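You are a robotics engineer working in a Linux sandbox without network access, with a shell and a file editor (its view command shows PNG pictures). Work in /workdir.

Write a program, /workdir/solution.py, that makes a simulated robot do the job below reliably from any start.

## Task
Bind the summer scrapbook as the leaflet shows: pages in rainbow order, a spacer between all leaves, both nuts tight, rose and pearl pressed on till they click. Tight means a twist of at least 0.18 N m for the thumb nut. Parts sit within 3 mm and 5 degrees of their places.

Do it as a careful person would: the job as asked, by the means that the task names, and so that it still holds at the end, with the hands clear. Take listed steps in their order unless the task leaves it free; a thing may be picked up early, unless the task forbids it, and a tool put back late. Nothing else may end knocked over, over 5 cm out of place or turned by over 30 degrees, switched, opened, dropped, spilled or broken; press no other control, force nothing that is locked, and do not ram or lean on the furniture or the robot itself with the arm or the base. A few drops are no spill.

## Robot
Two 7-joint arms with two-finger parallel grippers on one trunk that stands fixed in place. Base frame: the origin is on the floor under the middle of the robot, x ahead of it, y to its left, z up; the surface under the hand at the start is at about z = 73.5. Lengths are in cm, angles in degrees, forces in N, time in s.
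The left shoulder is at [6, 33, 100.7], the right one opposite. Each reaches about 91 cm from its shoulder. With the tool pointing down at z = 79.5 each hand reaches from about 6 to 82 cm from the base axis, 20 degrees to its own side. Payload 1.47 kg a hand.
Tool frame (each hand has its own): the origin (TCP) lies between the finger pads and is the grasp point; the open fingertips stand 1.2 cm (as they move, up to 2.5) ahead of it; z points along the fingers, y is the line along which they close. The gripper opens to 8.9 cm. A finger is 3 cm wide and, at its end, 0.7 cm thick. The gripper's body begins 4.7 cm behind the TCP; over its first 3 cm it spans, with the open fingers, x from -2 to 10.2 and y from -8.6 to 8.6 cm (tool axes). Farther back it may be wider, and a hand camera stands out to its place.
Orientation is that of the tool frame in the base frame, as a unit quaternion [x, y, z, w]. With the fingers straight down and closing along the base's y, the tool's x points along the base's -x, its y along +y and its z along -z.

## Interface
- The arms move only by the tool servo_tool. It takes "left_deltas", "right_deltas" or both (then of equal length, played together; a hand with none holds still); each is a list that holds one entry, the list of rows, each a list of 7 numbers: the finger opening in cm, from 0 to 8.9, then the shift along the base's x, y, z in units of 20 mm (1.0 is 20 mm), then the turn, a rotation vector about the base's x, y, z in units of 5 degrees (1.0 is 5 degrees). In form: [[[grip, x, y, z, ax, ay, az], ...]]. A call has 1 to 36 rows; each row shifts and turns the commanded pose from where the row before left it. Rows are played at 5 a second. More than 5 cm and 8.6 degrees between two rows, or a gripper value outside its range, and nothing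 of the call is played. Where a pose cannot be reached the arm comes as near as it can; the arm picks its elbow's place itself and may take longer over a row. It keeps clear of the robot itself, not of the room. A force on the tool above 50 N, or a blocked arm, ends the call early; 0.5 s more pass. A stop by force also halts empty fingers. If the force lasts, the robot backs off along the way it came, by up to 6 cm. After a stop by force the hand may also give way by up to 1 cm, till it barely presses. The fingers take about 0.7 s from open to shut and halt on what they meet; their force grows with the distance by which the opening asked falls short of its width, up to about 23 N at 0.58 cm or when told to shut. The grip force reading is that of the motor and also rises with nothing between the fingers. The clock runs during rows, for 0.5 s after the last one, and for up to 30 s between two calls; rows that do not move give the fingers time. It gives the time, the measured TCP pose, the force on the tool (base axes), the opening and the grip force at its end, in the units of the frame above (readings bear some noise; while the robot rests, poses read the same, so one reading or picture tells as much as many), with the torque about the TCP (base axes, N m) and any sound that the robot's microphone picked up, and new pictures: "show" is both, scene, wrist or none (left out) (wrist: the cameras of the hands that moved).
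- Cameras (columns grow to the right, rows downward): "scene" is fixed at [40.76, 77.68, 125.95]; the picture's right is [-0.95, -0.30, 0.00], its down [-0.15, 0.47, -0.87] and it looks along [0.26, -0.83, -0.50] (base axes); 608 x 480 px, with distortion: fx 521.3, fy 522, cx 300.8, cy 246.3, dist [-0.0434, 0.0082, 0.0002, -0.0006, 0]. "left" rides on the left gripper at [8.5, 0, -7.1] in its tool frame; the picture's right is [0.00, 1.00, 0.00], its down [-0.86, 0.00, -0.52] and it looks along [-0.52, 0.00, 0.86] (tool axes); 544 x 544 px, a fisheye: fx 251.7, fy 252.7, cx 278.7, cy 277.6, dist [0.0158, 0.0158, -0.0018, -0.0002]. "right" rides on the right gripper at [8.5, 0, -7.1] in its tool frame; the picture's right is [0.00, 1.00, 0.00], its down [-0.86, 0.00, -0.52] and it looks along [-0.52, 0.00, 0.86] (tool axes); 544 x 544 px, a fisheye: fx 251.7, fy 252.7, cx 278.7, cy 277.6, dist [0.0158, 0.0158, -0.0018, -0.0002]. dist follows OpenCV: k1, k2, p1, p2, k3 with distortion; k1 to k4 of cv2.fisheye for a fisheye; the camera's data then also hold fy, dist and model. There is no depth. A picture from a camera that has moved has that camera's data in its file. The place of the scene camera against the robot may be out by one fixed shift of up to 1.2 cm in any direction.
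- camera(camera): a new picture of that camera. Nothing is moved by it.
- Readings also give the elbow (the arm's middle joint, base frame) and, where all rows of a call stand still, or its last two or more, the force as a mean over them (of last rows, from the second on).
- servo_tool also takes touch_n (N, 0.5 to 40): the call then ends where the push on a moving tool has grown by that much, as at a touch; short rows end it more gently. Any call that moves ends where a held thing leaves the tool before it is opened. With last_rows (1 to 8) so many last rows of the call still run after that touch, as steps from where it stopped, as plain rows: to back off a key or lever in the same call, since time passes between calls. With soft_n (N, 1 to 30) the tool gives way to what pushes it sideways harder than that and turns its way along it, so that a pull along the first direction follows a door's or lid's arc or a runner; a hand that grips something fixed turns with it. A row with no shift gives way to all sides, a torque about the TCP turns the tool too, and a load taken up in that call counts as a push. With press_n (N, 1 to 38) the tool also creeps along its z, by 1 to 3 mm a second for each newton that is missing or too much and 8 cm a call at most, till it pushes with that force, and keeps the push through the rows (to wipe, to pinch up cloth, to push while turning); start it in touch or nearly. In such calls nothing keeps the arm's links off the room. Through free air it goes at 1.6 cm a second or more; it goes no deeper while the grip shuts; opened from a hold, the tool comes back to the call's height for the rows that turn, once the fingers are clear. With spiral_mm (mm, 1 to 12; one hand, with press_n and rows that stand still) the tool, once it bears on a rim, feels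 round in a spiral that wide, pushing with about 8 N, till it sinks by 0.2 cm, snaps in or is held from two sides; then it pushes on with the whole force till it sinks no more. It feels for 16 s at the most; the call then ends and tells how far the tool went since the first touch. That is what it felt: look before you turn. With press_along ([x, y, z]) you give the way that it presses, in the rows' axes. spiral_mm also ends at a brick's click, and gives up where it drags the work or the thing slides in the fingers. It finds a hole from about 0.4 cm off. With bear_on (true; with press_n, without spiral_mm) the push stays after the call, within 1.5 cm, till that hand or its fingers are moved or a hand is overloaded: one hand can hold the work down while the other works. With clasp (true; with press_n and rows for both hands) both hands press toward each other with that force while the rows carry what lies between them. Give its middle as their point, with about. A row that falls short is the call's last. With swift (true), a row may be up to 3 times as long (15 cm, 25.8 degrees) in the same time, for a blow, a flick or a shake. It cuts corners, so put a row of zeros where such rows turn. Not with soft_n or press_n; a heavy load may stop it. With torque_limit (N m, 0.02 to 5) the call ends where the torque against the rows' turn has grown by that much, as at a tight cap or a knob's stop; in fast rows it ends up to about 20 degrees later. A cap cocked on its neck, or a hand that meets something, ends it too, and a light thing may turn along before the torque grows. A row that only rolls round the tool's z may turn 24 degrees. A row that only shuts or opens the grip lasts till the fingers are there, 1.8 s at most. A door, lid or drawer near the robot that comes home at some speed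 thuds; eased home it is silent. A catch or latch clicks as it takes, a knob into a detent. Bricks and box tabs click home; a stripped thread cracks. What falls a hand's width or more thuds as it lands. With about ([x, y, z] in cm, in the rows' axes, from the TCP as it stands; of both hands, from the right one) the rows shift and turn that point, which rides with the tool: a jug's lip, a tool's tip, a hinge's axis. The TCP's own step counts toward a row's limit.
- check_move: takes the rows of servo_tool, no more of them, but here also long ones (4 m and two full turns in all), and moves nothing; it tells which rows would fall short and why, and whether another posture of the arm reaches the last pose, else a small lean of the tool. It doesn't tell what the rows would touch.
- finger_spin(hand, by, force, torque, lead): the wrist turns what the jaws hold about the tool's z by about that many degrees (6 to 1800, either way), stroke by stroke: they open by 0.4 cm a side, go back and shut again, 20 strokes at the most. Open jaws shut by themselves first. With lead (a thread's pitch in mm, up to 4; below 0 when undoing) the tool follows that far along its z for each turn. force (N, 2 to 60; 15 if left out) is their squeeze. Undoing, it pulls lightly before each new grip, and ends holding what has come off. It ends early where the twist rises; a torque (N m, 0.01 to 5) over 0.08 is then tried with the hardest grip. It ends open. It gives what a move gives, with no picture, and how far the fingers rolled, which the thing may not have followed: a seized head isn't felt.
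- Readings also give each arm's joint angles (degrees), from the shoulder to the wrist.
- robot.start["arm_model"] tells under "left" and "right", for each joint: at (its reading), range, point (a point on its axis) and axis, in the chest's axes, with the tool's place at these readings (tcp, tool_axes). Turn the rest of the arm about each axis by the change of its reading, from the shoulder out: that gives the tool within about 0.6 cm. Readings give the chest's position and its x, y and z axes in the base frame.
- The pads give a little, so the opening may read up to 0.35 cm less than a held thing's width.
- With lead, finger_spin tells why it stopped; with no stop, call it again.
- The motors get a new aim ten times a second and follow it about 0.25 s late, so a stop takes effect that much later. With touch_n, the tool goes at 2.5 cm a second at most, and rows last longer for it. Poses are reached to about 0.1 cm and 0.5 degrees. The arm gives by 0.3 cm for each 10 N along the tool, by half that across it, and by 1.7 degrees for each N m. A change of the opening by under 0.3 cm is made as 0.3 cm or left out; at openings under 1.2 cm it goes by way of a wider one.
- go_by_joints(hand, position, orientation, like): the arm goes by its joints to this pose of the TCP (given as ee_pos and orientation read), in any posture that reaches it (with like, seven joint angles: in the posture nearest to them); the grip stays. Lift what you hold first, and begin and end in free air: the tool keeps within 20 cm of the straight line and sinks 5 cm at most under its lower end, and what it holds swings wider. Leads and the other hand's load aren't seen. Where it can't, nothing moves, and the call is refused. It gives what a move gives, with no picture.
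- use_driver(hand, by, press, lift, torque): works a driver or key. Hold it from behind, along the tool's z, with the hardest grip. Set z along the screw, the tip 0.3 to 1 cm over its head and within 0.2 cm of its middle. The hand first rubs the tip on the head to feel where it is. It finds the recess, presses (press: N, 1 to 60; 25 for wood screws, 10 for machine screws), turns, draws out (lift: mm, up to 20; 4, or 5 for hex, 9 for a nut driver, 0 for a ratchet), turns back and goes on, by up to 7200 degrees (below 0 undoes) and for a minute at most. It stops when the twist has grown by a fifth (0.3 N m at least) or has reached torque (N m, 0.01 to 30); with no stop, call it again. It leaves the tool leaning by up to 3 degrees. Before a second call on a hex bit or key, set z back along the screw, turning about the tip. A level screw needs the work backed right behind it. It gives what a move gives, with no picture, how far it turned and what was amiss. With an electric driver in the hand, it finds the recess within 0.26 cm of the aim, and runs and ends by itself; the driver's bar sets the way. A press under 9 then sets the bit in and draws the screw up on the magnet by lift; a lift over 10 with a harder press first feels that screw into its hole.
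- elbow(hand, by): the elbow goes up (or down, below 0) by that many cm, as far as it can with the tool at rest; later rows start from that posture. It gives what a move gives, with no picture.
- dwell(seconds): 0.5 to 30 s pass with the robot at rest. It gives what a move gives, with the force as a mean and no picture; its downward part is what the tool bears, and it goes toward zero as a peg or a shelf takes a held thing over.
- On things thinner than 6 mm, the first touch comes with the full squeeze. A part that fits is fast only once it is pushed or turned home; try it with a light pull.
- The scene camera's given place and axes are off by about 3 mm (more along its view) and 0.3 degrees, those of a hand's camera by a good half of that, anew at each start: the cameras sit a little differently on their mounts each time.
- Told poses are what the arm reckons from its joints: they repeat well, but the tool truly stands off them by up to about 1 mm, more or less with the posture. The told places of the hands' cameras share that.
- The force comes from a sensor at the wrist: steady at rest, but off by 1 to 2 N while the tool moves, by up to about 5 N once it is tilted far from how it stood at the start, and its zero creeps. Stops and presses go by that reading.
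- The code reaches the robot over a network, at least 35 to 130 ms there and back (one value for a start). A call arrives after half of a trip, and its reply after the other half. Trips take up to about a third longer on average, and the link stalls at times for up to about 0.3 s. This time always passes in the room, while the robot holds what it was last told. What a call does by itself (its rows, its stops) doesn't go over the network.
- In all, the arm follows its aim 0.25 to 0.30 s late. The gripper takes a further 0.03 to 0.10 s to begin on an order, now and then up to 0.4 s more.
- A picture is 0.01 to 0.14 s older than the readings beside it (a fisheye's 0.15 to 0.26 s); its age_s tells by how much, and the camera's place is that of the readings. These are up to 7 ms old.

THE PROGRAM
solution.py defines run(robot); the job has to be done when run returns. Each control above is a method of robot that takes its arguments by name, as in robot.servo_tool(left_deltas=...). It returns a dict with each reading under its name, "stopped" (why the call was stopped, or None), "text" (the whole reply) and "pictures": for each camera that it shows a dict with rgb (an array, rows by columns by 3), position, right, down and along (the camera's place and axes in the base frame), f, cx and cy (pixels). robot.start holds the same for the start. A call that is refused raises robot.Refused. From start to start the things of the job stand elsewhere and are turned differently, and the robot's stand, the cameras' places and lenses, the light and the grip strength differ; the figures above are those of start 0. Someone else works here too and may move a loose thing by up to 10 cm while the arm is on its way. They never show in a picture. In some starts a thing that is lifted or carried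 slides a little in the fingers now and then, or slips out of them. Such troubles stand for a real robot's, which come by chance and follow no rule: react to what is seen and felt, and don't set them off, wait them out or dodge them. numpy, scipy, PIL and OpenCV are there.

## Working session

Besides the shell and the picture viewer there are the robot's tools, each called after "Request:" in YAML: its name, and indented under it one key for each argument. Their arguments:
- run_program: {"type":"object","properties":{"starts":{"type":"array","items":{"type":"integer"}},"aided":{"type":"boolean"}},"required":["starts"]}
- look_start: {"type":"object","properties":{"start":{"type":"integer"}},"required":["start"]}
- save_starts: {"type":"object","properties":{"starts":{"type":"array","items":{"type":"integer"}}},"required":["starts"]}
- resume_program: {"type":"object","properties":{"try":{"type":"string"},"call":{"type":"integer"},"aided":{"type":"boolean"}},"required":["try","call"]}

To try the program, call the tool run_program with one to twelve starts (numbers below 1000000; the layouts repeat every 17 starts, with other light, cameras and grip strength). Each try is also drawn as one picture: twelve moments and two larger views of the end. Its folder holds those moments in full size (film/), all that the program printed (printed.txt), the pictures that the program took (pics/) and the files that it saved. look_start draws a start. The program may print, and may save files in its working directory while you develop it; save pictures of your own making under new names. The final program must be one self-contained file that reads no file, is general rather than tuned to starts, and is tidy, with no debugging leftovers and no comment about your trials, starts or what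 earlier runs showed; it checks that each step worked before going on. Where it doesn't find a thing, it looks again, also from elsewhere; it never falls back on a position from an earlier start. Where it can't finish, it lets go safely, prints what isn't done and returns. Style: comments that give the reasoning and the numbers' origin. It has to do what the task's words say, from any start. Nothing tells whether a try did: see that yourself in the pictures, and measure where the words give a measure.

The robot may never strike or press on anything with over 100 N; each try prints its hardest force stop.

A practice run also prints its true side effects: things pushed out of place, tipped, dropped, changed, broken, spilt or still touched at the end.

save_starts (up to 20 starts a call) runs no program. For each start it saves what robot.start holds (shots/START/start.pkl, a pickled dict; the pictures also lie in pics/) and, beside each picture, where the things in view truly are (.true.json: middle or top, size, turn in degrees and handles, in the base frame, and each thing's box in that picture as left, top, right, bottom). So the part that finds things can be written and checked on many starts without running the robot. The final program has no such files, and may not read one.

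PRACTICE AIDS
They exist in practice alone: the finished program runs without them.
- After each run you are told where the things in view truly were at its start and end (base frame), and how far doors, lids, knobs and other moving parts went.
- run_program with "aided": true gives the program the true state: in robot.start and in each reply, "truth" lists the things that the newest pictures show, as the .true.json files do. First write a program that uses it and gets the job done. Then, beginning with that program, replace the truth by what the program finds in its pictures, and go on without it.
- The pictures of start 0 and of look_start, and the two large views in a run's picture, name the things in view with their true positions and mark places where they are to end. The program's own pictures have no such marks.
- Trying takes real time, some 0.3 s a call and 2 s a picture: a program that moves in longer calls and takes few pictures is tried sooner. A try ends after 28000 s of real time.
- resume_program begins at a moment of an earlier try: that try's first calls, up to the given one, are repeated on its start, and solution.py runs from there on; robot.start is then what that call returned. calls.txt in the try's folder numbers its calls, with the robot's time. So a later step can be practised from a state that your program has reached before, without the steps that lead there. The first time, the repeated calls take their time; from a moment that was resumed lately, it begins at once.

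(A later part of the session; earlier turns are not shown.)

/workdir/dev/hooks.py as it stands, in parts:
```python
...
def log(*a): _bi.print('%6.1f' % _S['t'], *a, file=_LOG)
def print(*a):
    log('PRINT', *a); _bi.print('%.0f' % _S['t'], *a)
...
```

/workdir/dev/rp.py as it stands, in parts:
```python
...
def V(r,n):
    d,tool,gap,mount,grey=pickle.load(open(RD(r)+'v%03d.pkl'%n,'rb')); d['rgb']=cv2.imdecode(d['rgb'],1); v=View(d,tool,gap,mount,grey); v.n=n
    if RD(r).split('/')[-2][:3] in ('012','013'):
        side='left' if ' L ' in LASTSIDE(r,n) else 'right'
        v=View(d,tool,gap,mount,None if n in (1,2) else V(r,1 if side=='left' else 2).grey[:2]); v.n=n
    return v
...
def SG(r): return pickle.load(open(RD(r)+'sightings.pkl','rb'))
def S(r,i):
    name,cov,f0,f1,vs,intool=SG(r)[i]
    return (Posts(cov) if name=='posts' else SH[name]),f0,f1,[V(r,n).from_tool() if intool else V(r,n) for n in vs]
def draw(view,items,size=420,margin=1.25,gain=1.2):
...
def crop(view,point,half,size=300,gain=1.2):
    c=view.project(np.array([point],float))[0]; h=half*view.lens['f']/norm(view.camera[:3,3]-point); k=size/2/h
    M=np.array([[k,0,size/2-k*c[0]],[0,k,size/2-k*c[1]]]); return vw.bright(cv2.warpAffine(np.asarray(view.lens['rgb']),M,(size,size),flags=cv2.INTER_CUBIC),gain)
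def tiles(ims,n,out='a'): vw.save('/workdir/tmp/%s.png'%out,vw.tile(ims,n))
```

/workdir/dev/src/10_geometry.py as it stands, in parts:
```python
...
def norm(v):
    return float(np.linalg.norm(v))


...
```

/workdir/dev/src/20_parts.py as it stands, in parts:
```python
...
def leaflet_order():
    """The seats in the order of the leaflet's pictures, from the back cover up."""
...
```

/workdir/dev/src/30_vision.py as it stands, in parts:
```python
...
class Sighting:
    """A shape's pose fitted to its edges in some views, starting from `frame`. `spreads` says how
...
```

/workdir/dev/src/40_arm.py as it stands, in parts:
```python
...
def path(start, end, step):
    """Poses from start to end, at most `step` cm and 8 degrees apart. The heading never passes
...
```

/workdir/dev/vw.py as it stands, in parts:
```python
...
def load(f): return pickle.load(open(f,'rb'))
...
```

View /workdir/tmp/a.png

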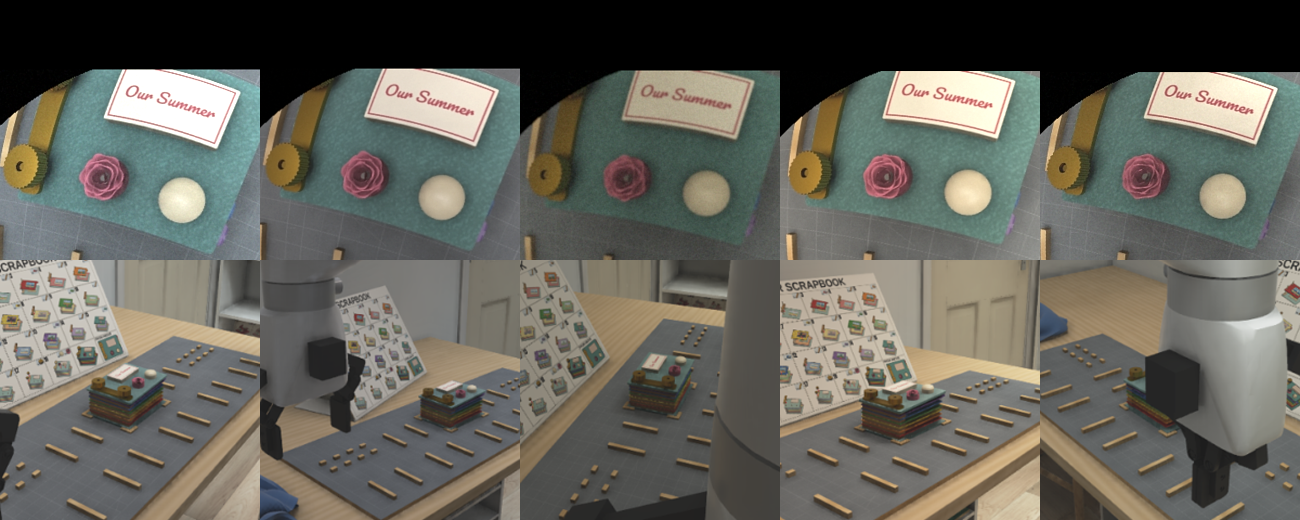

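```bash
cd /workdir/dev && for r in ../runs/044_start* ../runs/043_start*; do echo -n "${r##*/} "; grep FELT $r/log.txt | awk '{printf "%s ",$3}'; echo; done; awk '$1>610 && $1<1000' ../runs/044_start124/log.txt | grep "PRINT\|FOUND\|hold \|=====\|push_clear\|last_look" | cut -c1-200; python - <<'E'
import pickle,glob,numpy as np
for r in sorted(glob.glob('/workdir/runs/044_start*')): print(r[-3:],np.round(pickle.load(open(r+'/state_3.pkl','rb'))['offsets'],2).tolist())
E
```

```text
044_start119 -0.106 -0.106 -0.076 0.084 0.265 
044_start120 -0.131 -0.131 -0.121 0.038 0.228 
044_start121 -0.038 -0.058 -0.008 0.163 0.447 
044_start122 -0.085 -0.075 -0.055 0.115 0.295 
044_start123 0.007 -0.003 0.027 0.197 0.368 
044_start124 -0.033 -0.073 -0.013 0.042 0.446 
044_start125 0.006 0.006 0.056 0.227 0.377 
044_start126 -0.091 -0.091 -0.071 0.110 0.280 
044_start127 -0.066 -0.076 -0.046 0.105 0.275 
044_start128 -0.040 -0.050 -0.020 0.148 0.329 
044_start129 -0.128 -0.158 -0.128 0.004 0.134 
044_start135 -0.003 -0.003 0.027 0.148 0.328 
043_start100 -0.017 -0.057 -0.037 0.406 0.570 
043_start101 0.016 0.026 0.026 -0.004 0.186 0.346 
043_start102 -0.022 -0.062 -0.062 0.268 0.458 
043_start103 0.148 0.098 0.108 0.317 0.507 
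043_start104 0.251 0.221 0.201 
043_start105 
043_start106 -0.077 -0.107 -0.097 0.127 0.297 
043_start107 -0.073 -0.103 -0.123 0.109 0.289 
043_start108 -0.019 -0.059 -0.039 0.270 0.400 
043_start109 -0.034 0.206 -0.084 0.105 0.285 
043_start110 0.041 0.031 0.001 0.074 0.264 
043_start112 
 613.1   look v077 look<last_look
 613.1     fit171 spacer last_look<pick_up [77] [ 67.59 -46.08  75.79] rv[-0.  -0.5] yaw 0.0 d [ 0.02 -0.06  0.03] [-0.  -0.5 -0. ] sup 0.99 weak 0.99 vis 1.00 paint 0.87
 613.1     fit172 spacer last_look<pick_up [76, 77] [ 67.57 -46.05  75.77] rv[-0.6 -0.4] yaw -0.0 d [ 0.   -0.04  0.01] [-0.6 -0.4 -0.1] sup 1.00 weak 0.99 vis 1.00 paint 0.91
 620.8 PRINT the right hand did not arrive: stopped in row 5 (right hand): the held thing left the tool; the commanded pose is now the measured one
 644.0   identify spacer [84, 85, 86, 87, 88] [ 65.6 -36.7  75.4] FOUND [ 65.6  -37.04  75.34] t38 s0.94 w0.91 m0.82 0.8s
 659.8   identify spacer [89, 90, 91, 92, 93] [ 65.6 -37.   75.3] FOUND [ 65.59 -37.06  75.32] t40 s0.99 w0.99 m0.89 0.8s
 659.8   hold NONE direct_hold<fetch
 659.8   hold righting_hold<fetch spacer right w 1.61 cost 131.5+0.2 CRAMPED from [ 61.69 -36.86  76.8 ] [-0.  0. -0.] to [ 56.95 -41.46  76.43] [-27.   0.  -0.] tilt 40>13 0.1s
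 666.2   look v094 look<last_look
 666.2     fit178 spacer last_look<pick_up [94] [ 65.6  -37.08  75.38] rv[38.8 -0.7] yaw -0.1 d [ 0.01 -0.01  0.05] [-1.2 -0.3  0. ] sup 0.98 weak 0.98 vis 1.00 paint 0.77
 666.2     fit179 spacer last_look<pick_up [89, 90, 91, 92, 93, 94] [ 65.59 -37.07  75.33] rv[38.7 -0.5] yaw -0.2 d [-0.   -0.    0.01] [-1.3  0.1 -0. ] sup 0.99 weak 0.99 vis 1.00 paint 0.89
 670.2 PRINT the fingers do not get down beside the spacer
 679.9   identify spacer [95, 96, 97, 98, 99] [ 65.6 -36.8  75. ] FOUND [ 65.59 -36.82  74.97] t4 s0.78 w0.65 m0.52 0.7s
 679.9   identify spacer [95, 96, 97, 98, 99] [ 65.5 -37.   75. ] FOUND [ 65.59 -36.82  74.97] t4 s0.78 w0.64 m0.53 0.7s
 679.9   hold direct_hold<fetch spacer right w 1.60 cost 162.8+0.4 CRAMPED from [ 65.59 -36.69  76.85] [-4. -0. -1.] to [66.31 -2.92 82.02] [ 0. -0.  0.] tilt 4>0 0.1s
 679.9   hold righting_hold<fetch spacer right w 1.64 cost 151.0+0.2 CRAMPED from [ 63.71 -36.79  77.05] [ 0. 12. -1.] to [ 58.97 -42.18  77.08] [ 4. 12. -1.] tilt 4>0 0.1s
 693.2   look v100 look<last_look
 693.2     fit180 spacer last_look<pick_up [100] [ 65.56 -36.82  74.97] rv[-3.6  0.1] yaw -1.5 d [-0.03 -0.    0.  ] [ 0.3  0.3 -0.1] sup 0.76 weak 0.60 vis 1.00 paint 0.57
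 693.2     fit181 spacer last_look<pick_up [95, 96, 97, 98, 99, 100] [ 65.59 -36.82  74.99] rv[-3.3 -0.1] yaw -1.4 d [-0.   -0.    0.01] [ 0.6  0.1 -0.1] sup 0.78 weak 0.63 vis 1.00 paint 0.69
 695.0 PRINT the fingers do not get down beside the spacer
 704.4   identify spacer [101, 102, 103, 104, 105] [ 65.6 -36.8  74.9] FOUND [ 65.59 -36.83  74.98] t3 s0.81 w0.73 m0.56 0.7s
 704.4   identify spacer [101, 102, 103, 104, 105] [ 65.6 -37.   74.8] FOUND [ 65.59 -36.83  74.97] t2 s0.80 w0.71 m0.56 0.7s
 704.4   hold direct_hold<fetch spacer right w 1.60 cost 193.4+0.5 CRAMPED from [ 63.99 -36.79  77.23] [ -0. -21.  -1.] to [64.71 -2.92 82.39] [  0. -21.   0.] tilt 0>0 0.1s
 704.4   hold righting_hold<fetch spacer right w 1.60 cost 152.6+0.1 CRAMPED from [ 63.36 -36.78  77.22] [ 0. 18. -1.] to [ 58.61 -42.03  77.24] [ 0. 18. -1.] tilt 0>0 0.1s
 718.2   look v106 look<last_look
 718.2     fit182 spacer last_look<pick_up [106] [ 65.53 -36.81  74.95] rv[ 0.1 -0.1] yaw 178.5 d [-0.06  0.02 -0.03] [ 0.1 -0.1 -0.1] sup 0.77 weak 0.65 vis 1.00 paint 0.57
 718.2     fit183 spacer last_look<pick_up [101, 102, 103, 104, 105, 106] [ 65.58 -36.82  74.99] rv[ 1.  -0.4] yaw 178.7 d [-0.01  0.01  0.02] [ 1.  -0.4 -0. ] sup 0.80 weak 0.68 vis 1.00 paint 0.70
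 720.9 PRINT the fingers do not get down beside the spacer
 730.4   identify spacer [107, 108, 109, 110, 111] [ 52.8 -21.5  74.7] FOUND [ 52.31 -21.13  74.8 ] t78 s0.85 w0.81 m0.27 0.7s
 730.4   identify spacer [107, 108, 109, 110, 111] [ 65.6 -36.8  74.9] FOUND [ 65.59 -36.81  75.  ] t0 s0.80 w0.71 m0.56 0.6s
 730.4   identify spacer [107, 108, 109, 110, 111] [ 65.6 -37.   75. ] FOUND [ 65.59 -36.81  75.  ] t1 s0.80 w0.71 m0.56 0.6s
 730.4   hold push_clear<fetch spacer right w 0.00 cost 185.8+0.0 CRAMPED from [ 72.19 -36.97  76.9 ] [ 0. -0. -1.] to [ 68.69 -36.89  76.9 ] [ 0. -0. -1.] tilt 1>1 0.0s
 730.4   hold push_clear<fetch spacer right w 0.00 cost 263.0+1.5 CRAMPED from [ 65.66 -34.01  76.9 ] [  0.  -0. -91.] to [ 65.58 -37.51  76.9 ] [  0.  -0. -91.] tilt 1>1 0.0s
 730.4   hold push_clear<fetch spacer right w 0.00 cost 145.1+0.0  from [ 58.99 -36.65  76.9 ] [ 0. -0. -1.] to [ 62.49 -36.74  76.9 ] [ 0. -0. -1.] tilt 1>1 0.0s
 730.4   hold push_clear<fetch spacer right w 0.00 cost 249.0+1.5 CRAMPED from [ 65.52 -39.61  76.9 ] [  0.  -0. -91.] to [ 65.61 -36.11  76.9 ] [  0.  -0. -91.] tilt 1>1 0.0s
 750.7 #393 R command<push_clear  [ 62.45 -36.73  77.08] rv[-0.1  0.2] yaw -1.4 e[ 3.46 -0.07  0.05][-0.1  0.2  0. ] F [0.1, 0.2, 0.6] Tz -0.02 gap 0.0 21.4   
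 761.3   identify spacer [112, 113, 114, 115, 116] [ 68.3 -37.1  75.1] FOUND [ 68.62 -36.88  74.97] t3 s0.75 w0.43 m0.47 0.6s
 761.3   hold direct_hold<fetch spacer right w 1.60 cost 160.9+0.4 CRAMPED from [ 69.32 -36.9   76.85] [-0. -0. -1.] to [67.01 -2.92 82.02] [ 0. -0.  0.] tilt 0>0 0.0s
 761.3   hold righting_hold<fetch spacer right w 1.60 cost 125.2+0.1 CRAMPED from [ 72.52 -36.98  76.87] [-0. -0. -1.] to [ 64.52 -40.98  76.9 ] [ 0.  0. -1.] tilt 0>0 0.1s
 773.5   look v117 look<last_look
 773.5     fit184 spacer last_look<pick_up [117] [ 68.54 -36.92  74.99] rv[-0.   0.2] yaw -1.5 d [-0.08 -0.04  0.02] [-0.   0.2  0. ] sup 0.66 weak 0.40 vis 0.81 paint 0.61
 773.5     fit185 spacer last_look<pick_up [112, 113, 114, 115, 116, 117] [ 68.62 -36.89  75.  ] rv[-0.9 -0.2] yaw -1.5 d [-0.   -0.01  0.02] [-0.9 -0.2 -0. ] sup 0.74 weak 0.44 vis 0.97 paint 0.64
 776.2 PRINT the fingers do not get down beside the spacer
 786.0   identify spacer [118, 119, 120, 121, 122] [ 68.4 -37.3  74.8] FOUND [ 68.53 -37.17  74.99] t0 s0.80 w0.53 m0.58 0.6s
 786.0   identify spacer [118, 119, 120, 121, 122] [ 68.6 -37.3  75. ] FOUND [ 68.53 -37.17  74.99] t0 s0.80 w0.53 m0.58 0.6s
 786.0   hold direct_hold<fetch spacer right w 1.60 cost 156.7+0.4 CRAMPED from [ 68.53 -37.17  76.87] [ 0. -0. -7.] to [66.31 -2.92 82.02] [ 0. -0.  0.] tilt 0>0 0.0s
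 786.0   hold righting_hold<fetch spacer right w 1.60 cost 70.6+0.5  from [ 70.94 -37.48  77.3 ] [ -5. -36.  -7.] to [ 62.94 -41.23  77.3 ] [ -5. -36.  -7.] tilt 0>0 0.1s
 799.0   look v123 look<last_look
 799.0     fit186 spacer last_look<pick_up [123] [ 68.52 -37.19  75.01] rv[-0.  -0.1] yaw 172.8 d [-0.01 -0.02  0.01] [-0.  -0.1  0.2] sup 0.85 weak 0.79 vis 0.52 paint 0.40
 799.0     fit187 spacer last_look<pick_up [118, 119, 120, 121, 122, 123] [ 68.53 -37.17  75.  ] rv[ 0.1 -0.4] yaw 172.5 d [-0. -0.  0.] [ 0.1 -0.4 -0.1] sup 0.80 weak 0.59 vis 0.92 paint 0.74
 830.7   identify spacer [124, 125, 126, 127, 128] [ 60.6 -40.9  74.8] FOUND [ 60.6  -40.89  74.94] t3 s1.00 w1.00 m0.92 0.5s
 830.7   hold direct_hold<fetch spacer right w 1.60 cost 0.5+0.4  from [ 60.6  -40.89  76.82] [-0. -0. -7.] to [66.31 -2.92 82.02] [ 0. -0.  0.] tilt 0>0 0.0s
 841.6   look v129 look<last_look
 841.6     fit188 spacer last_look<pick_up [129] [ 60.6  -40.96  74.94] rv[-0.  -0.1] yaw -7.3 d [-0.   -0.07 -0.  ] [-0.  -0.1 -0.6] sup 0.28 weak 0.10 vis 1.00 paint 0.00
 841.6     fit189 spacer last_look<pick_up [129] [ 61.06 -41.02  74.94] rv[0.  0.1] yaw -7.2 d [ 0.46 -0.13  0.  ] [ 0.   0.1 -0.5] sup 0.30 weak 0.15 vis 1.00 paint 0.00
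 841.6 PRINT the spacer has moved
 851.1   identify spacer [130, 131, 132, 133, 134] [ 57.1 -42.1  75. ] FOUND [ 57.07 -42.11  74.95] t1 s1.00 w1.00 m0.94 0.5s
 851.1   hold direct_hold<fetch spacer right w 1.60 cost 109.7+0.4 CRAMPED from [ 57.07 -42.11  76.83] [ 0. -0. -7.] to [66.31 -2.92 82.02] [ 0. -0.  0.] tilt 0>0 0.0s
 851.1   hold righting_hold<fetch spacer right w 1.60 cost 9.2+0.1  from [ 60.05 -42.49  76.85] [-0. -0. -7.] to [ 63.55 -33.49  76.9 ] [-0.  0. -7.] tilt 0>0 0.0s
 862.4   look v135 look<last_look
 862.4     fit190 spacer last_look<pick_up [135] [ 57.09 -42.08  74.95] rv[-0.1 -0.4] yaw 172.8 d [ 0.01  0.03 -0.  ] [-0.1 -0.4  0. ] sup 1.00 weak 1.00 vis 0.95 paint 0.91
 862.4     fit191 spacer last_look<pick_up [130, 131, 132, 133, 134, 135] [ 57.08 -42.1   74.95] rv[ 0.5 -0.5] yaw 172.7 d [0.   0.01 0.  ] [ 0.5 -0.5 -0. ] sup 1.00 weak 1.00 vis 0.99 paint 0.94
 894.5   identify spacer [136, 137, 138, 139, 140] [ 60.5 -33.1  75. ] FOUND [ 60.56 -33.11  74.98] t1 s1.00 w1.00 m0.93 0.6s
 894.5   hold direct_hold<fetch spacer right w 1.60 cost 0.6+0.4  from [ 60.56 -33.11  76.86] [ 0. -0. -7.] to [66.31 -2.92 82.02] [ 0. -0.  0.] tilt 0>0 0.0s
 906.1   look v141 look<last_look
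 906.1     fit192 spacer last_look<pick_up [141] [ 60.55 -33.11  75.  ] rv[-0.  -0.4] yaw 172.7 d [-0.01 -0.    0.02] [-0.  -0.4 -0. ] sup 1.00 weak 1.00 vis 1.00 paint 0.75
 906.1     fit193 spacer last_look<pick_up [136, 137, 138, 139, 140, 141] [ 60.56 -33.11  74.99] rv[ 0.6 -0.4] yaw 172.7 d [-0.   -0.    0.01] [ 0.6 -0.4 -0. ] sup 1.00 weak 1.00 vis 1.00 paint 0.91
 914.5 PRINT the right hand did not arrive: stopped in row 7 (right hand): the held thing left the tool; the commanded pose is now the measured one
 937.0   identify spacer [148, 149, 150, 151, 152] [ 59.1 -19.5  75. ] FOUND [ 59.04 -19.49  74.97] t0 s1.00 w1.00 m0.90 0.6s
 950.6   identify spacer [153, 154, 155, 156, 157] [ 59.  -19.5  75. ] FOUND [ 59.02 -19.5   74.94] t2 s1.00 w1.00 m0.91 0.6s
 950.6   hold direct_hold<fetch spacer right w 1.60 cost 3.7+0.4  from [ 58.89 -19.49  76.89] [-0. -3. -3.] to [66.17 -2.91 82.09] [ 0. -3.  0.] tilt 0>0 0.0s
 957.1   look v158 look<last_look
 957.1     fit199 spacer last_look<pick_up [158] [ 59.01 -19.49  75.  ] rv[-0.  -0.5] yaw 176.7 d [-0.01  0.01  0.06] [-0.  -0.5 -0. ] sup 1.00 weak 1.00 vis 1.00 paint 0.73
 957.1     fit200 spacer last_look<pick_up [153, 154, 155, 156, 157, 158] [ 59.01 -19.5   74.95] rv[ 1.5 -0.3] yaw 176.8 d [-0.01  0.    0.02] [ 1.5 -0.3 -0. ] sup 1.00 weak 1.00 vis 1.00 paint 0.91
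 980.6 ===== 13 put_on front cover
 980.6   hold direct_hold<arm_for_lead front cover right w 6.30 cost 2.2+0.3  from [ 67.47 -27.77  77.43] [  -0.    0. -109.] to [ 68.48 -10.09  82.44] [-0.  0. -0.] tilt 0>0 0.0s
 985.0   hold direct_hold<fetch front cover right w 6.30 cost 2.2+0.3  from [ 67.48 -27.62  77.64] [   0.   -0. -108.] to [ 68.48 -10.09  82.44] [-0.  0. -0.] tilt 0>0 0.0s
 993.0   look v163 look<last_look
 993.0     fit213 front cover last_look<pick_up [163] [ 75.   -27.77  75.65] rv[0.3 0.2] yaw -107.9 d [0.04 0.02 0.01] [0.3 0.2 0.5] sup 0.76 weak 0.69 vis 0.64 paint 0.79
 993.0     fit214 front cover last_look<pick_up [162, 163] [ 74.97 -27.79  75.67] rv[ 0.2 -0.2] yaw -108.3 d [0.   0.01 0.04] [ 0.2 -0.2  0.1] sup 0.91 weak 0.76 vis 0.82 paint 0.87
119 [[-0.07, -0.04, -0.07], [-0.0, -0.0, -0.11]]
120 [[0.13, -0.01, -0.15], [-0.0, -0.0, -0.24]]
121 [[0.04, -0.42, 0.01], [-0.0, -0.0, -0.02]]
122 [[0.01, -0.08, -0.02], [-0.0, -0.0, -0.06]]
123 [[0.07, -0.03, -0.04], [0.0, -0.0, 0.0]]
124 [[0.0, 0.04, -0.08], [-0.0, -0.0, -0.13]]
125 [[-0.03, 0.17, -0.04], [-0.0, -0.0, -0.0]]
126 [[0.02, 0.0, -0.07], [-0.0, -0.0, -0.07]]
127 [[-0.09, -0.01, 0.09], [0.0, -0.0, -0.02]]
128 [[0.0, -0.06, 0.02], [-0.0, -0.0, -0.03]]
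129 [[-0.05, -0.0, -0.16], [-0.0, -0.0, -0.08]]
135 [[-0.04, -0.0, -0.14], [-0.0, -0.0, -0.07]]
```

```bash
cd /workdir/dev && grep "back cover\|mount" ../runs/044_start121/log.txt | cut -c1-200 | head; grep " posts sight_goal" ../runs/044_start121/log.txt | cut -c1-170 | head -10; cat ds.py; cat ds3.py; python - <<'E'
from rp import *
ids=[i for i,s in enumerate(SG('044_start121')) if s[0]=='back cover'][:2]
ims=[]
for i in ids:
    sh,f0,f1,vs=S('044_start121',i); ims.append(draw(vs[-1],[(sh,f1)],size=400))
ims.append(crop(V('044_start124',107),np.array([65.6,-36.8,75]),8,400))
ims+= [crop(V('044_start124',n),np.array([52.3,-21.1,75]),8,400) for n in (107,109,110)]
tiles(ims,3)
E
```

```text
  51.5   mount [-0.17  0.13 -0.39] [-0.03  0.06 -0.11]
  51.5     spot back cover 0 ['[66.  -8.  74.4] 0.80'] 0.7s
  51.5     spot back cover 2 ['[66.3 -8.6 74.5] 0.89'] 0.8s
  51.5     spot back cover 3 ['[ 71.  -28.9  75.1] 0.66'] 0.7s
  57.2     fit0 back cover recognise<inspect [9] [66.24 -2.88 74.82] rv[-0.   0.3] yaw 0.4 d [-0.03  0.18  0.29] [-0.1  0.5  0.1] sup 0.97 weak 0.96 vis 1.00 paint 0.93
  76.8   mount [-0.14  0.09 -0.42] [0.03 0.35 0.08]
  81.5     fit1 back cover recognise<inspect [15] [66.22 -2.46 74.78] rv[-0.1  0.3] yaw 0.3 d [-0.03  0.42 -0.03] [-0.1  0.  -0.1] sup 0.97 weak 0.96 vis 1.00 paint 0.93
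1196.2 #597 R command<sweep  [69.25 -2.88 83.58] rv[-0.1 -0.2] yaw 52.0 e[ 0.03  0.01 -0.03][ -0.   -0.2 -25.5] F [-0.2, 0.4, -0.4] Tz -0.07 gap 2.53 27.3 STOP stopped in row 4 (right hand): the torqu
1202.6 #601 R command<sweep  [69.25 -2.88 83.59] rv[ 0. -0.] yaw 48.4 e[ 0.02  0.01 -0.01][ -0.  -0. -29.] F [-0.5, 0.7, -0.6] Tz -0.19 gap 2.5 26.5 STOP stopped in row 6 (right hand): the torque grew
1207.7 #605 R command<sweep  [69.26 -2.84 83.64] rv[-0.1 -0.1] yaw 73.2 e[0.03 0.05 0.04][-0.1 -0.1 -4.3] F [-0.4, 1.0, -0.4] Tz -0.17 gap 2.5 28.0 STOP stopped in row 2 (right hand): the torque grew 
 101.7     fit9 posts sight_goal<thread [18] [66.09 -3.02 74.8 ] rv[ 0. -0.] yaw 0.3 d [-0.15 -0.14 -0.  ] [ 0.  -0.  -0.1] sup 0.95 weak 0.94 vis 1.00 
 101.7     fit10 posts sight_goal<thread [18] [66.09 -3.02 74.8 ] rv[ 0. -0.] yaw 0.3 d [-0.15 -0.14 -0.  ] [ 0.  -0.  -0.1] sup 0.95 weak 0.94 vis 1.00 
 146.1     fit23 posts sight_goal<thread [23] [66.23 -2.87 74.8 ] rv[0. 0.] yaw 0.6 d [0.13 0.15 0.  ] [0.  0.  0.3] sup 0.91 weak 0.82 vis 1.00 
 146.1     fit24 posts sight_goal<thread [23] [66.23 -2.87 74.8 ] rv[0. 0.] yaw 0.6 d [0.13 0.15 0.  ] [0.  0.  0.3] sup 0.92 weak 0.85 vis 1.00 
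 195.3     fit37 posts sight_goal<thread [28] [66.07 -2.94 74.8 ] rv[0. 0.] yaw 0.4 d [-0.16 -0.08  0.  ] [ 0.  -0.  -0.2] sup 0.93 weak 0.91 vis 1.00 
 195.3     fit38 posts sight_goal<thread [28] [66.07 -2.94 74.8 ] rv[0. 0.] yaw 0.4 d [-0.16 -0.08  0.  ] [ 0.  -0.  -0.2] sup 0.93 weak 0.91 vis 1.00 
 239.0     fit51 posts sight_goal<thread [33] [66.21 -2.85 74.8 ] rv[0. 0.] yaw 0.4 d [0.14 0.09 0.  ] [ 0.  -0.   0.1] sup 0.92 weak 0.92 vis 1.00 
 239.0     fit52 posts sight_goal<thread [33] [66.21 -2.85 74.8 ] rv[0. 0.] yaw 0.4 d [0.14 0.09 0.  ] [ 0.  -0.   0.1] sup 0.92 weak 0.92 vis 1.00 
 285.5     fit65 posts sight_goal<thread [38] [66.08 -2.92 74.8 ] rv[0. 0.] yaw 0.4 d [-0.13 -0.07 -0.  ] [ 0.  0. -0.] sup 0.90 weak 0.89 vis 1.00 
 285.5     fit66 posts sight_goal<thread [38] [66.08 -2.92 74.8 ] rv[0. 0.] yaw 0.4 d [-0.13 -0.07 -0.  ] [ 0.  0. -0.] sup 0.90 weak 0.89 vis 1.00 
from rp import *
import re,os
out=[]
for d in sorted(glob.glob('/workdir/runs/03[0-9]_*')+glob.glob('/workdir/runs/04[01]_*')):
    r=os.path.basename(d); sets={}; step=None
    for l in open(d+'/log.txt'):
        m=re.search(r'STATE (\d+)',l)
        if m: step=m.group(1)
        m=re.search(r'identify ([a-z ]+) \[([\d, ]+)\] \[([^]]*)\] (None|FOUND \[([^]]*)\] t(\d+))',l)
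        if m:
            k=(m.group(1),tuple(map(int,m.group(2).split(',')))); e=sets.setdefault(k,dict(step=step,found=[]))
            if m.group(5): e['found'].append((np.array(m.group(5).split(),float),int(m.group(6))))
    for (name,ns),e in sets.items():
        f=d+'/state_%s.pkl'%e['step'] if e['step'] else '/workdir/runs/038_start67/state_12.pkl' if r[:3] in('039','040') else None
        if not f or not os.path.exists(f): continue
        if e['found'] and all(t<8 for p,t in e['found']) and r[:3] not in ('039',) and np.random.rand()<0.85: continue
        st=pickle.load(open(f,'rb')); sh=SH[name]; vs=[V(r,n) for n in ns]; c=vs[0].told[:3,3]-[2,0,0]
        cells=box_points(c[0]+np.array([-13,13]),c[1]+np.array([-13,13]),(74,TRAVEL_Z),0.6)
        out.append(dict(r=r,name=name,ns=ns,book=st['book'],filled=st['filled'],found=e['found'],rough=list(rough_poses(sh,vs,cells))))
pickle.dump(out,open('ds.pkl','wb')); print(len(out),sum(len(o['rough']) for o in out),sum(bool(o['found']) for o in out))
print(collections.Counter((o['r'],o['name']) for o in out))
import pickle,numpy as np
D=pickle.load(open('ds.pkl','rb')); R=pickle.load(open('ds_res.pkl','rb'))
def f(r): return '%d %s v%d %s t%.0f s%.2f w%.2f m%.2f v%.1f b%.1f'%(r[0],D[r[0]]['r'][:3]+D[r[0]]['r'][-2:],D[r[0]]['ns'][0],np.round(r[2],1),*r[3:9])
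for name in ('spacer','binding bar','thumb nut','rose','pearl','page'):
    P=sorted([r for r in R if name in D[r[0]]['name'] and r[1]],key=lambda r:r[4]+r[6]); N=sorted([r for r in R if name in D[r[0]]['name'] and not r[1] and r[7]>0.35],key=lambda r:-r[4]-r[6])
    seen=set(); P=[r for r in P[::-1] if (r[0],round(r[2][0]/4),round(r[2][1]/4)) not in seen and not seen.add((r[0],round(r[2][0]/4),round(r[2][1]/4)))][::-1]
    print(name,len(P),len(N))
    for k in range(6 if name in('spacer','thumb nut','pearl') else 3): print('  +',f(P[k]).ljust(70),'-',f(N[k]) if k<len(N) else '')
```

View /workdir/tmp/a.png

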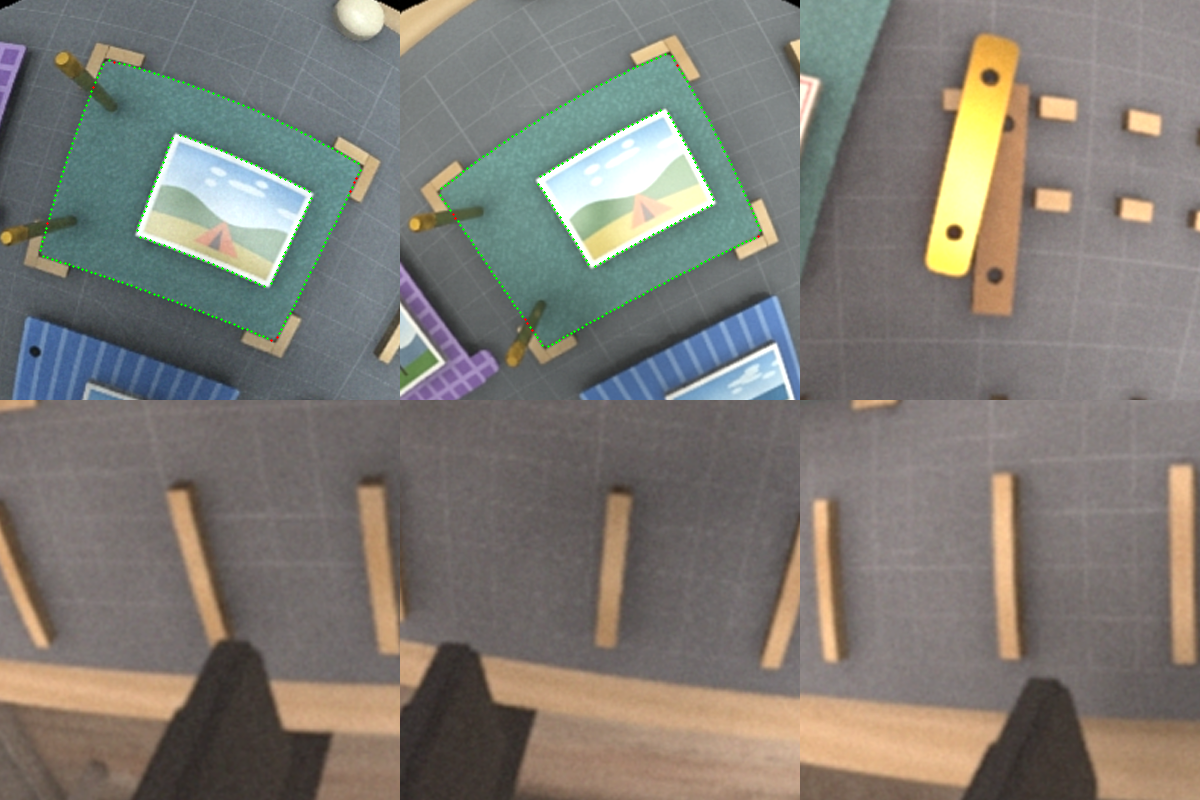

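```bash
cd /workdir/dev && cat > t21.py <<'E'
from rp import *
import re,os,multiprocessing as mp
cv2.setNumThreads(1); seats=list(leaflet_order())
jobs=[]
for d in sorted(glob.glob('/workdir/runs/04[134]_*')):
    r=os.path.basename(d); step=None; seen=set()
    for l in open(d+'/log.txt'):
        m=re.search(r'STATE (\d+)',l)
        if m: step=m.group(1)
        m=re.search(r'identify (spacer|binding bar) \[([\d, ]+)\] \[([^]]*)\] FOUND \[([^]]*)\] t(\d+) (.*) \S+s',l)
        if m and (int(m.group(5))>25 or float(m.group(4).split()[2])<74.7) and (m.group(2),m.group(4)[:3]) not in seen:
            seen.add((m.group(2),m.group(4)[:3])); print(r,m.group(1),m.group(2).split(',')[0],m.group(4),'t',m.group(5),m.group(6))
E
python t21.py; python - <<'E'
import pickle,numpy as np
D=pickle.load(open('/workdir/dev/ds.pkl','rb')); R=pickle.load(open('/workdir/dev/ds_res.pkl','rb'))
for r in R:
    if r[4]>0.66 and r[5]>0.3 and r[6]>0.2 and r[7]>0.45 and (r[8]<74.22 or not r[1]): print(D[r[0]]['name'],D[r[0]]['r'],D[r[0]]['ns'][0],r[1],np.round(r[2],1),np.round(r[3:9],2).tolist())
E
```

```text
043_start109 binding bar 105  57.48 -11.35  77.01 t 29 s0.98 w0.97 m0.72
043_start112 binding bar 118 63.71 -8.88 78.14 t 50 s0.91 w0.86 m0.40
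043_start112 binding bar 130 64.6  -8.84 78.59 t 59 s0.86 w0.72 m0.26
044_start124 spacer 84  65.6  -37.04  75.34 t 38 s0.94 w0.91 m0.82
044_start124 spacer 89  65.59 -37.06  75.32 t 40 s0.99 w0.99 m0.89
044_start124 spacer 107  52.31 -21.13  74.8  t 78 s0.85 w0.81 m0.27
rose 032_start48 4 True [ 80.3 -33.   74.9] [38.14, 0.87, 0.87, 0.78, 1.0, 73.54]
pearl 033_start39 4 True [ 80.9 -38.7  74.3] [0.72, 0.98, 0.98, 0.81, 1.0, 73.49]
pearl 033_start39 9 True [ 80.9 -38.7  74.3] [1.62, 0.99, 0.99, 0.81, 1.0, 73.47]
pearl 033_start39 15 True [ 80.8 -38.7  74.2] [0.99, 0.99, 0.99, 0.83, 1.0, 73.44]
pearl 033_start39 21 True [ 80.8 -38.8  74.3] [0.92, 0.99, 0.99, 0.83, 1.0, 73.48]
pearl 033_start39 26 True [ 80.8 -38.8  74.2] [3.87, 1.0, 1.0, 0.82, 1.0, 73.36]
thumb nut 037_start55 216 False [60.1 14.2 75. ] [0.74, 1.0, 1.0, 0.72, 1.0, 74.34]
rose 038_start65 124 True [ 80.3 -33.1  74.7] [35.42, 0.84, 0.84, 0.69, 1.0, 73.43]
rose 038_start72 124 True [ 80.7 -33.4  74.8] [21.58, 0.9, 0.9, 0.78, 1.0, 73.68]
spacer 039_start67 7 True [52.7 27.6 75.4] [15.69, 0.98, 0.98, 0.85, 1.0, 73.51]
spacer 039_start67 20 True [49.6 16.1 74.4] [12.84, 0.95, 0.91, 0.81, 1.0, 72.96]
spacer 039_start67 107 False [59.7 27.2 75.2] [77.82, 0.68, 0.67, 0.23, 0.82, 74.2]
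binding bar 039_start67 242 True [54.1  6.5 75.4] [16.3, 0.95, 0.93, 0.82, 1.0, 74.11]
rose 040_start67 179 False [59.8  7.8 75.6] [88.05, 0.89, 0.87, 0.79, 1.0, 74.4]
thumb nut 040_start67 202 False [81.5 16.6 75.2] [1.05, 1.0, 1.0, 0.82, 1.0, 74.47]
thumb nut 040_start67 241 False [56.   9.2 75.9] [93.53, 0.71, 0.47, 0.5, 1.0, 74.62]
thumb nut 040_start67 241 False [56.   9.5 75.9] [87.09, 0.83, 0.65, 0.59, 1.0, 74.6]
thumb nut 040_start67 326 False [57.   9.7 75.7] [102.34, 0.68, 0.52, 0.5, 1.0, 74.28]
spacer 041_start63 147 False [52.4 37.9 74.8] [72.87, 0.67, 0.31, 0.25, 1.0, 73.81]
thumb nut 041_start64 123 True [74.  29.1 75. ] [175.26, 0.78, 0.5, 0.57, 1.0, 74.17]
thumb nut 041_start74 181 False [ 65.9 -10.8  75.3] [168.25, 0.82, 0.59, 0.61, 0.8, 74.32]
spacer 041_start86 80 False [52.2 38.2 74. ] [82.01, 0.76, 0.4, 0.24, 0.82, 72.03]
spacer 041_start86 80 False [52.3 30.8 74.4] [86.54, 0.71, 0.44, 0.25, 0.97, 72.8]
spacer 041_start86 80 False [52.2 21.2 74.6] [79.84, 0.75, 0.68, 0.23, 0.54, 73.51]
```

```bash
cd /workdir/dev && python - <<'E'
import pickle,numpy as np
D=pickle.load(open('/workdir/dev/ds.pkl','rb')); R=pickle.load(open('/workdir/dev/ds_res.pkl','rb'))
for r in R:
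    if r[4]>0.8 and r[5]>0.3 and 0.2<r[6]<0.45 and r[7]>0.45 and D[r[0]]['name']=='spacer': print(D[r[0]]['name'],D[r[0]]['r'],D[r[0]]['ns'][0],r[1],np.round(r[2],1),np.round(r[3:9],2).tolist())
E
grep -h "identify spacer.*FOUND" ../runs/04[134]*/log.txt | sed 's/.*FOUND//' | awk '{print $(NF-1),$(NF-3),$(NF-4)}' | sort | head -5
grep -A22 "===== 23" ../runs/044_start121/log.txt | cut -c1-190;  grep -B8 "RELEASE pearl" ../runs/044_start121/log.txt | tail -9| cut -c1-190
```

```text
spacer 041_start63 97 True [60.5 -6.2 75.4] [86.51, 0.94, 0.87, 0.37, 0.57, 74.49]
spacer 041_start63 103 True [60.4 -7.  75.5] [78.76, 0.81, 0.69, 0.26, 0.78, 74.59]
spacer 041_start63 126 True [60.4 -6.9 75.3] [83.13, 0.85, 0.82, 0.39, 0.78, 74.42]
m0.27 s0.85 t78
m0.47 s0.75 t3
m0.52 s0.78 t4
m0.53 s0.78 t4
m0.55 s0.75 t23
1633.9 ===== 23 press_home pearl
1635.3 #835 R command<move  [ 55.59 -15.18  86.77] rv[-0.   0.1] yaw 19.8 e[ 0.02  0.   -0.  ][-0.   0.1  0. ] F [-0.1, 0.5, -0.4] Tz -0.04 gap 8.9 0.0   
1635.3   look v176 look<look_down
1635.3     fit270 pearl seen_in_seat<find_seated [176] [ 63.45 -12.36  80.44] rv[-0.  0.] yaw 0.3 d [-0.1  -0.06  0.06] [-0.  0.  0.] sup 0.53 weak 0.53 vis 1.00 paint 0.87
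1636.9 #837 R command<move  [ 63.43 -12.34  86.74] rv[0.2 0.1] yaw 0.3 e[ 7.86  2.84 -0.03][  0.2   0.1 -19.4] F [0.0, 0.4, -1.0] Tz -0.04 gap 0.0 22.9   
1641.8 #838 R command<feel  [ 63.44 -12.33  84.86] rv[0.2 0.1] yaw 0.3 e[-0.    0.02 -1.9 ][0.1 0.1 0. ] F [0.0, 0.7, -0.2] Tz -0.04 gap 0.0 23.0 STOP stopped in row 22 (right hand): the for
1641.8   FELT 0.447 [0.  0.3 0.8]
1644.8 #839 R command<press_home  [ 63.48 -12.36  84.73] rv[0.1 0. ] yaw 0.3 e[ 0.04 -0.03 -0.13][-0.1 -0.1 -0. ] F [-2.7, -0.7, 5.8] Tz -0.03 gap 0.0 22.5  {'heard': 'snap'} 
1645.9 #840 R command<press_home  [ 63.47 -12.33  87.27] rv[0.1 0. ] yaw 0.3 e[-0.01  0.03  2.54][0. 0. 0.] F [0.2, 0.2, -1.1] Tz -0.04 gap 0.0 22.8   
1649.7 #841 R command<send_home  [ 40.03 -51.9   99.1 ] rv[-0.2  0.1] yaw -0.1 e[-23.45 -39.54  11.37][-0.3  0.1 -0.5] F [0.3, 0.5, -0.5] Tz -0.04 gap 0.0 22.9   
1651.2 #842 R command<park go_by_joints [ 40.   -52.06  99.48] rv[-0.2  0.1] yaw -0.1  F [0.0, 0.4, -1.0] Tz -0.04 gap 0.0 22.4   
1651.2 PRINT The scrapbook is bound.
1651.2 END
1618.7   look v174 thread<put_on
1619.9 #826 R command<move  [ 63.39 -12.32  84.91] rv[ 0.8 -2.8] yaw 15.4 e[-0.02  0.02 -0.41][0.  0.  0.3] F [0.2, 0.3, -0.8] Tz -0.04 gap 2.37 27.4   
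1622.5 #827 R command<feel  [ 63.39 -12.32  84.04] rv[ 0.8 -2.8] yaw 15.4 e[ 0.    0.01 -0.85][ 0.  -0.   0.1] F [-0.1, 0.4, -0.8] Tz -0.05 gap 2.37 26.9 STOP stopped in row 10 (right hand):
1622.5   TOUCH pearl [ 0.    0.03  0.82  0.07 -0.02  0.25] [-0.3  0.1  0. ]
1627.7 #828 R command<work_in  [ 63.26 -12.47  83.82] rv[ 0.7 -2.9] yaw 15.3 e[-0.13 -0.15 -0.22][-0.1 -0.1 -0.1] F [1.7, 1.6, -0.2] Tz -0.04 gap 2.37 27.3 STOP stopped in row 3 (right hand)
1628.7 #829 R command<work_in  [ 63.29 -12.45  83.83] rv[ 0.8 -2.8] yaw 15.3 e[0.03 0.02 0.01][0.1 0.1 0. ] F [0.2, 0.2, -0.3] Tz -0.04 gap 2.37 27.6   
1628.7   WORKED pearl [-0.1  -0.1   0.61  0.08 -0.02  0.13] [ 0.  -0.1  0.5]
1630.0 #830 R command<feel  [ 63.29 -12.45  83.82] rv[ 0.7 -2.9] yaw 15.3 e[-0.02 -0.02  0.  ][0. 0. 0.] F [0.3, 0.2, 0.1] Tz -0.04 gap 2.37 27.3 STOP stopped in row 4 (right hand): the forc
1630.0   RELEASE pearl [-0.09 -0.11  0.6  -0.02 -0.14  0.13] [0.3 0.2 0.1]
```

```bash
cd /workdir/dev && for n in spacer page "front cover" "binding bar" "thumb nut" rose pearl; do echo -n "$n: "; grep -h "$n seen_in_seat" ../runs/04[34]*/log.txt | sed 's/.*sup \([0-9.]*\) weak \([0-9.]*\).*paint \([0-9.]*\)/\2\/\3/' | sort -n | head -12 | tr '\n' ' '; echo; done; for n in peg "binding bar" "thumb nut"; do echo -n "goal $n: "; grep -h "$n sight_goal" ../runs/04[34]*/log.txt | sed 's/.*sup \([0-9.]*\).*/\1/' | sort -n | head -8 | tr '\n' ' '; echo; done; echo -n "straddle: ";  grep -h "nut straddle" ../runs/04[34]*/log.txt | sed 's/.*sup \([0-9.]*\).*/\1/' | sort -n | head -8 | tr '\n' ' '
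cat > t22.py <<'E'
from rp import *
import re,os
res=collections.defaultdict(list)
for d in sorted(glob.glob('/workdir/runs/04[134]_*')):
    r=os.path.basename(d)
    for l in open(d+'/log.txt'):
        m=re.search(r'fit(\d+) (rose|pearl|thumb nut) seen_in_seat',l)
        if m:
            sh,f0,f1,vs=S(r,int(m.group(1))); row=[]
            for zs in (0.05,0.12,0.25):
                s=Sighting(sh,f0,vs,(0.2,0.2,zs,0.2,0.2,1),0.4); row+=[min(s.support,s.weakest),(s.frame-f0)[2,3],norm((s.frame-f0)[:3,3])]
            res[sh.name].append((row+[s.painted],r,m.group(1)))
for k,v in res.items():
    print(k,len(v),np.median([x[0] for x in v],0))
    for x in sorted(v,key=lambda x:min(x[0][0],x[0][3]))[:7]: print('  ',np.round(x[0],2),x[1],x[2])
E
python t22.py
```

```text
spacer: 0.40/0.09 0.42/0.00 0.43/0.00 0.46/0.00 0.47/0.00 0.48/0.00 0.48/0.00 0.51/0.08 0.52/0.01 0.54/0.00 0.54/0.01 0.55/0.00 
page: 0.22/0.58 0.33/0.42 0.63/0.01 0.66/0.01 0.73/0.07 0.82/0.01 0.84/0.07 0.88/0.00 0.89/0.01 0.93/0.00 0.93/0.79 0.93/0.80 
front cover: 0.24/0.77 0.30/0.78 0.94/0.92 0.95/0.96 0.97/0.91 0.97/0.95 0.98/0.92 0.98/0.94 0.98/0.95 0.98/0.95 0.98/0.96 0.98/0.97 
binding bar: 0.23/0.30 0.28/0.23 0.46/0.03 0.47/0.03 0.48/0.03 0.49/0.03 0.50/0.03 0.53/0.05 0.54/0.02 0.57/0.03 0.61/0.04 0.67/0.03 
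thumb nut: 0.15/0.28 0.17/0.49 0.17/0.50 0.18/0.21 0.18/0.21 0.18/0.22 0.20/0.53 0.25/0.56 0.25/0.63 0.26/0.28 0.28/0.78 0.35/0.51 
rose: 0.29/0.00 0.32/0.00 0.34/0.00 0.40/0.00 0.43/0.00 0.46/0.00 0.47/0.00 0.47/0.00 0.74/0.93 0.75/0.81 0.76/0.86 0.76/0.93 
pearl: 0.20/0.00 0.27/0.00 0.29/0.00 0.30/0.00 0.32/0.00 0.40/0.00 0.40/0.90 0.45/0.88 0.47/0.91 0.53/0.87 0.53/0.87 0.55/0.88 
goal peg: 1.00 1.00 1.00 1.00 1.00 1.00 1.00 1.00 
goal binding bar: 0.97 1.00 1.00 1.00 1.00 1.00 1.00 1.00 
goal thumb nut: 0.71 0.84 0.86 0.86 0.89 0.89 0.90 0.90 
straddle: 0.85 0.88 0.88 0.88 0.91 0.91 0.92 0.92 thumb nut 85 [ 0.82 -0.02  0.08  0.82 -0.06  0.1   0.82 -0.09  0.12  0.68]
   [ 0.15 -0.01  0.26  0.16 -0.02  0.25  0.16 -0.02  0.25  0.32] 041_start64 232
   [ 0.16 -0.19  0.2   0.16 -0.31  0.31  0.16 -0.33  0.33  0.29] 044_start126 231
   [ 0.18 -0.06  0.15  0.16 -0.15  0.17  0.15 -0.16  0.19  0.21] 043_start104 305
   [ 0.18 -0.07  0.19  0.16 -0.13  0.23  0.16 -0.14  0.24  0.21] 043_start110 224
   [ 0.18 -0.    0.06  0.18  0.    0.06  0.2  -0.02  0.06  0.5 ] 043_start110 220
   [ 0.18 -0.    0.04  0.18 -0.04  0.06  0.28 -0.21  0.21  0.5 ] 044_start124 256
   [ 0.18 -0.13  0.21  0.2  -0.42  0.44  0.26 -0.59  0.6   0.32] 044_start124 260
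rose 70 [ 0.82 -0.01  0.07  0.82 -0.05  0.09  0.83 -0.11  0.13  0.91]
   [0.29 0.01 0.11 0.27 0.06 0.11 0.29 0.07 0.12 0.  ] 043_start102 266
   [0.32 0.01 0.07 0.33 0.06 0.08 0.31 0.09 0.11 0.  ] 043_start108 247
   [0.34 0.01 0.14 0.34 0.09 0.13 0.34 0.22 0.22 0.  ] 043_start103 241
   [0.4  0.02 0.13 0.43 0.1  0.16 0.44 0.14 0.19 0.  ] 043_start100 242
   [ 0.43 -0.    0.1   0.43 -0.01  0.1   0.43 -0.05  0.12  0.  ] 043_start100 238
   [ 0.46 -0.    0.02  0.44 -0.    0.02  0.44 -0.01  0.02  0.  ] 043_start103 237
   [ 0.47 -0.    0.11  0.51 -0.01  0.11  0.53 -0.09  0.13  0.  ] 043_start102 262
pearl 73 [1.   0.09 0.1  1.   0.38 0.39 1.   0.56 0.56 0.86]
   [ 0.2   0.    0.06  0.19  0.02  0.06  0.22 -0.16  0.2   0.  ] 044_start124 287
   [0.25 0.06 0.44 0.21 0.31 0.35 0.24 0.39 0.4  0.  ] 041_start71 236
   [0.25 0.04 0.27 0.33 0.37 0.38 0.34 0.41 0.42 0.  ] 041_start64 261
   [0.27 0.   0.07 0.27 0.   0.07 0.27 0.   0.07 0.  ] 044_start124 283
   [0.29 0.02 0.24 0.27 0.17 0.2  0.33 0.25 0.28 0.  ] 043_start106 252
   [0.3  0.05 0.37 0.4  0.28 0.36 0.36 0.32 0.38 0.  ] 044_start121 265
   [ 0.32 -0.    0.03  0.32 -0.    0.03  0.32  0.    0.01  0.  ] 043_start106 248
```

```bash
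cd /workdir/dev && python - <<'E'
s=open('t22.py').read()
s=s[:s.index('for k,v in res')]+'''
for x in sorted([x for x in res['pearl'] if x[0][-1]>0.3],key=lambda x:min(x[0][0],x[0][3]))[:9]: print('  ',np.round(x[0],2),x[1],x[2])
print('max shift',np.max([x[0] for x in res['pearl'] if x[0][-1]>0.3],0))
for x in sorted([x for x in res['thumb nut'] if 0.3<x[0][3] and x[0][0]<0.7],key=lambda x:x[0][0]): print('  ',np.round(x[0],2),x[1],x[2])
'''
exec(s)
E
```

```text
   [0.4  0.02 0.12 1.   0.53 0.54 1.   0.86 0.86 0.9 ] 044_start124 297
   [0.45 0.02 0.14 1.   0.56 0.56 1.   0.82 0.82 0.87] 043_start100 254
   [0.47 0.03 0.11 1.   0.5  0.52 1.   0.77 0.78 0.9 ] 044_start124 292
   [0.53 0.05 0.09 1.   0.45 0.47 1.   0.69 0.7  0.87] 044_start121 269
   [0.53 0.06 0.13 1.   0.44 0.47 1.   0.68 0.69 0.87] 044_start121 270
   [0.55 0.01 0.14 1.   0.57 0.57 1.   0.82 0.82 0.86] 043_start100 253
   [0.55 0.06 0.08 1.   0.46 0.46 1.   0.68 0.68 0.91] 043_start102 279
   [0.57 0.06 0.07 1.   0.46 0.46 1.   0.68 0.68 0.9 ] 043_start102 278
   [0.62 0.07 0.08 1.   0.44 0.44 1.   0.65 0.65 0.79] 041_start64 265
max shift [1.   0.62 0.62 1.   0.67 0.67 1.   0.86 0.86 0.98]
   [ 0.25 -0.03  0.05  0.75 -0.28  0.29  0.85 -0.52  0.52  0.56] 043_start102 247
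   [ 0.28 -0.03  0.11  0.52 -0.25  0.28  0.8  -0.58  0.59  0.78] 043_start100 227
   [ 0.35 -0.04  0.09  0.88 -0.28  0.29  0.88 -0.47  0.47  0.53] 043_start102 254
   [0.35 0.01 0.09 0.32 0.04 0.1  0.32 0.17 0.19 0.55] 043_start103 203
```

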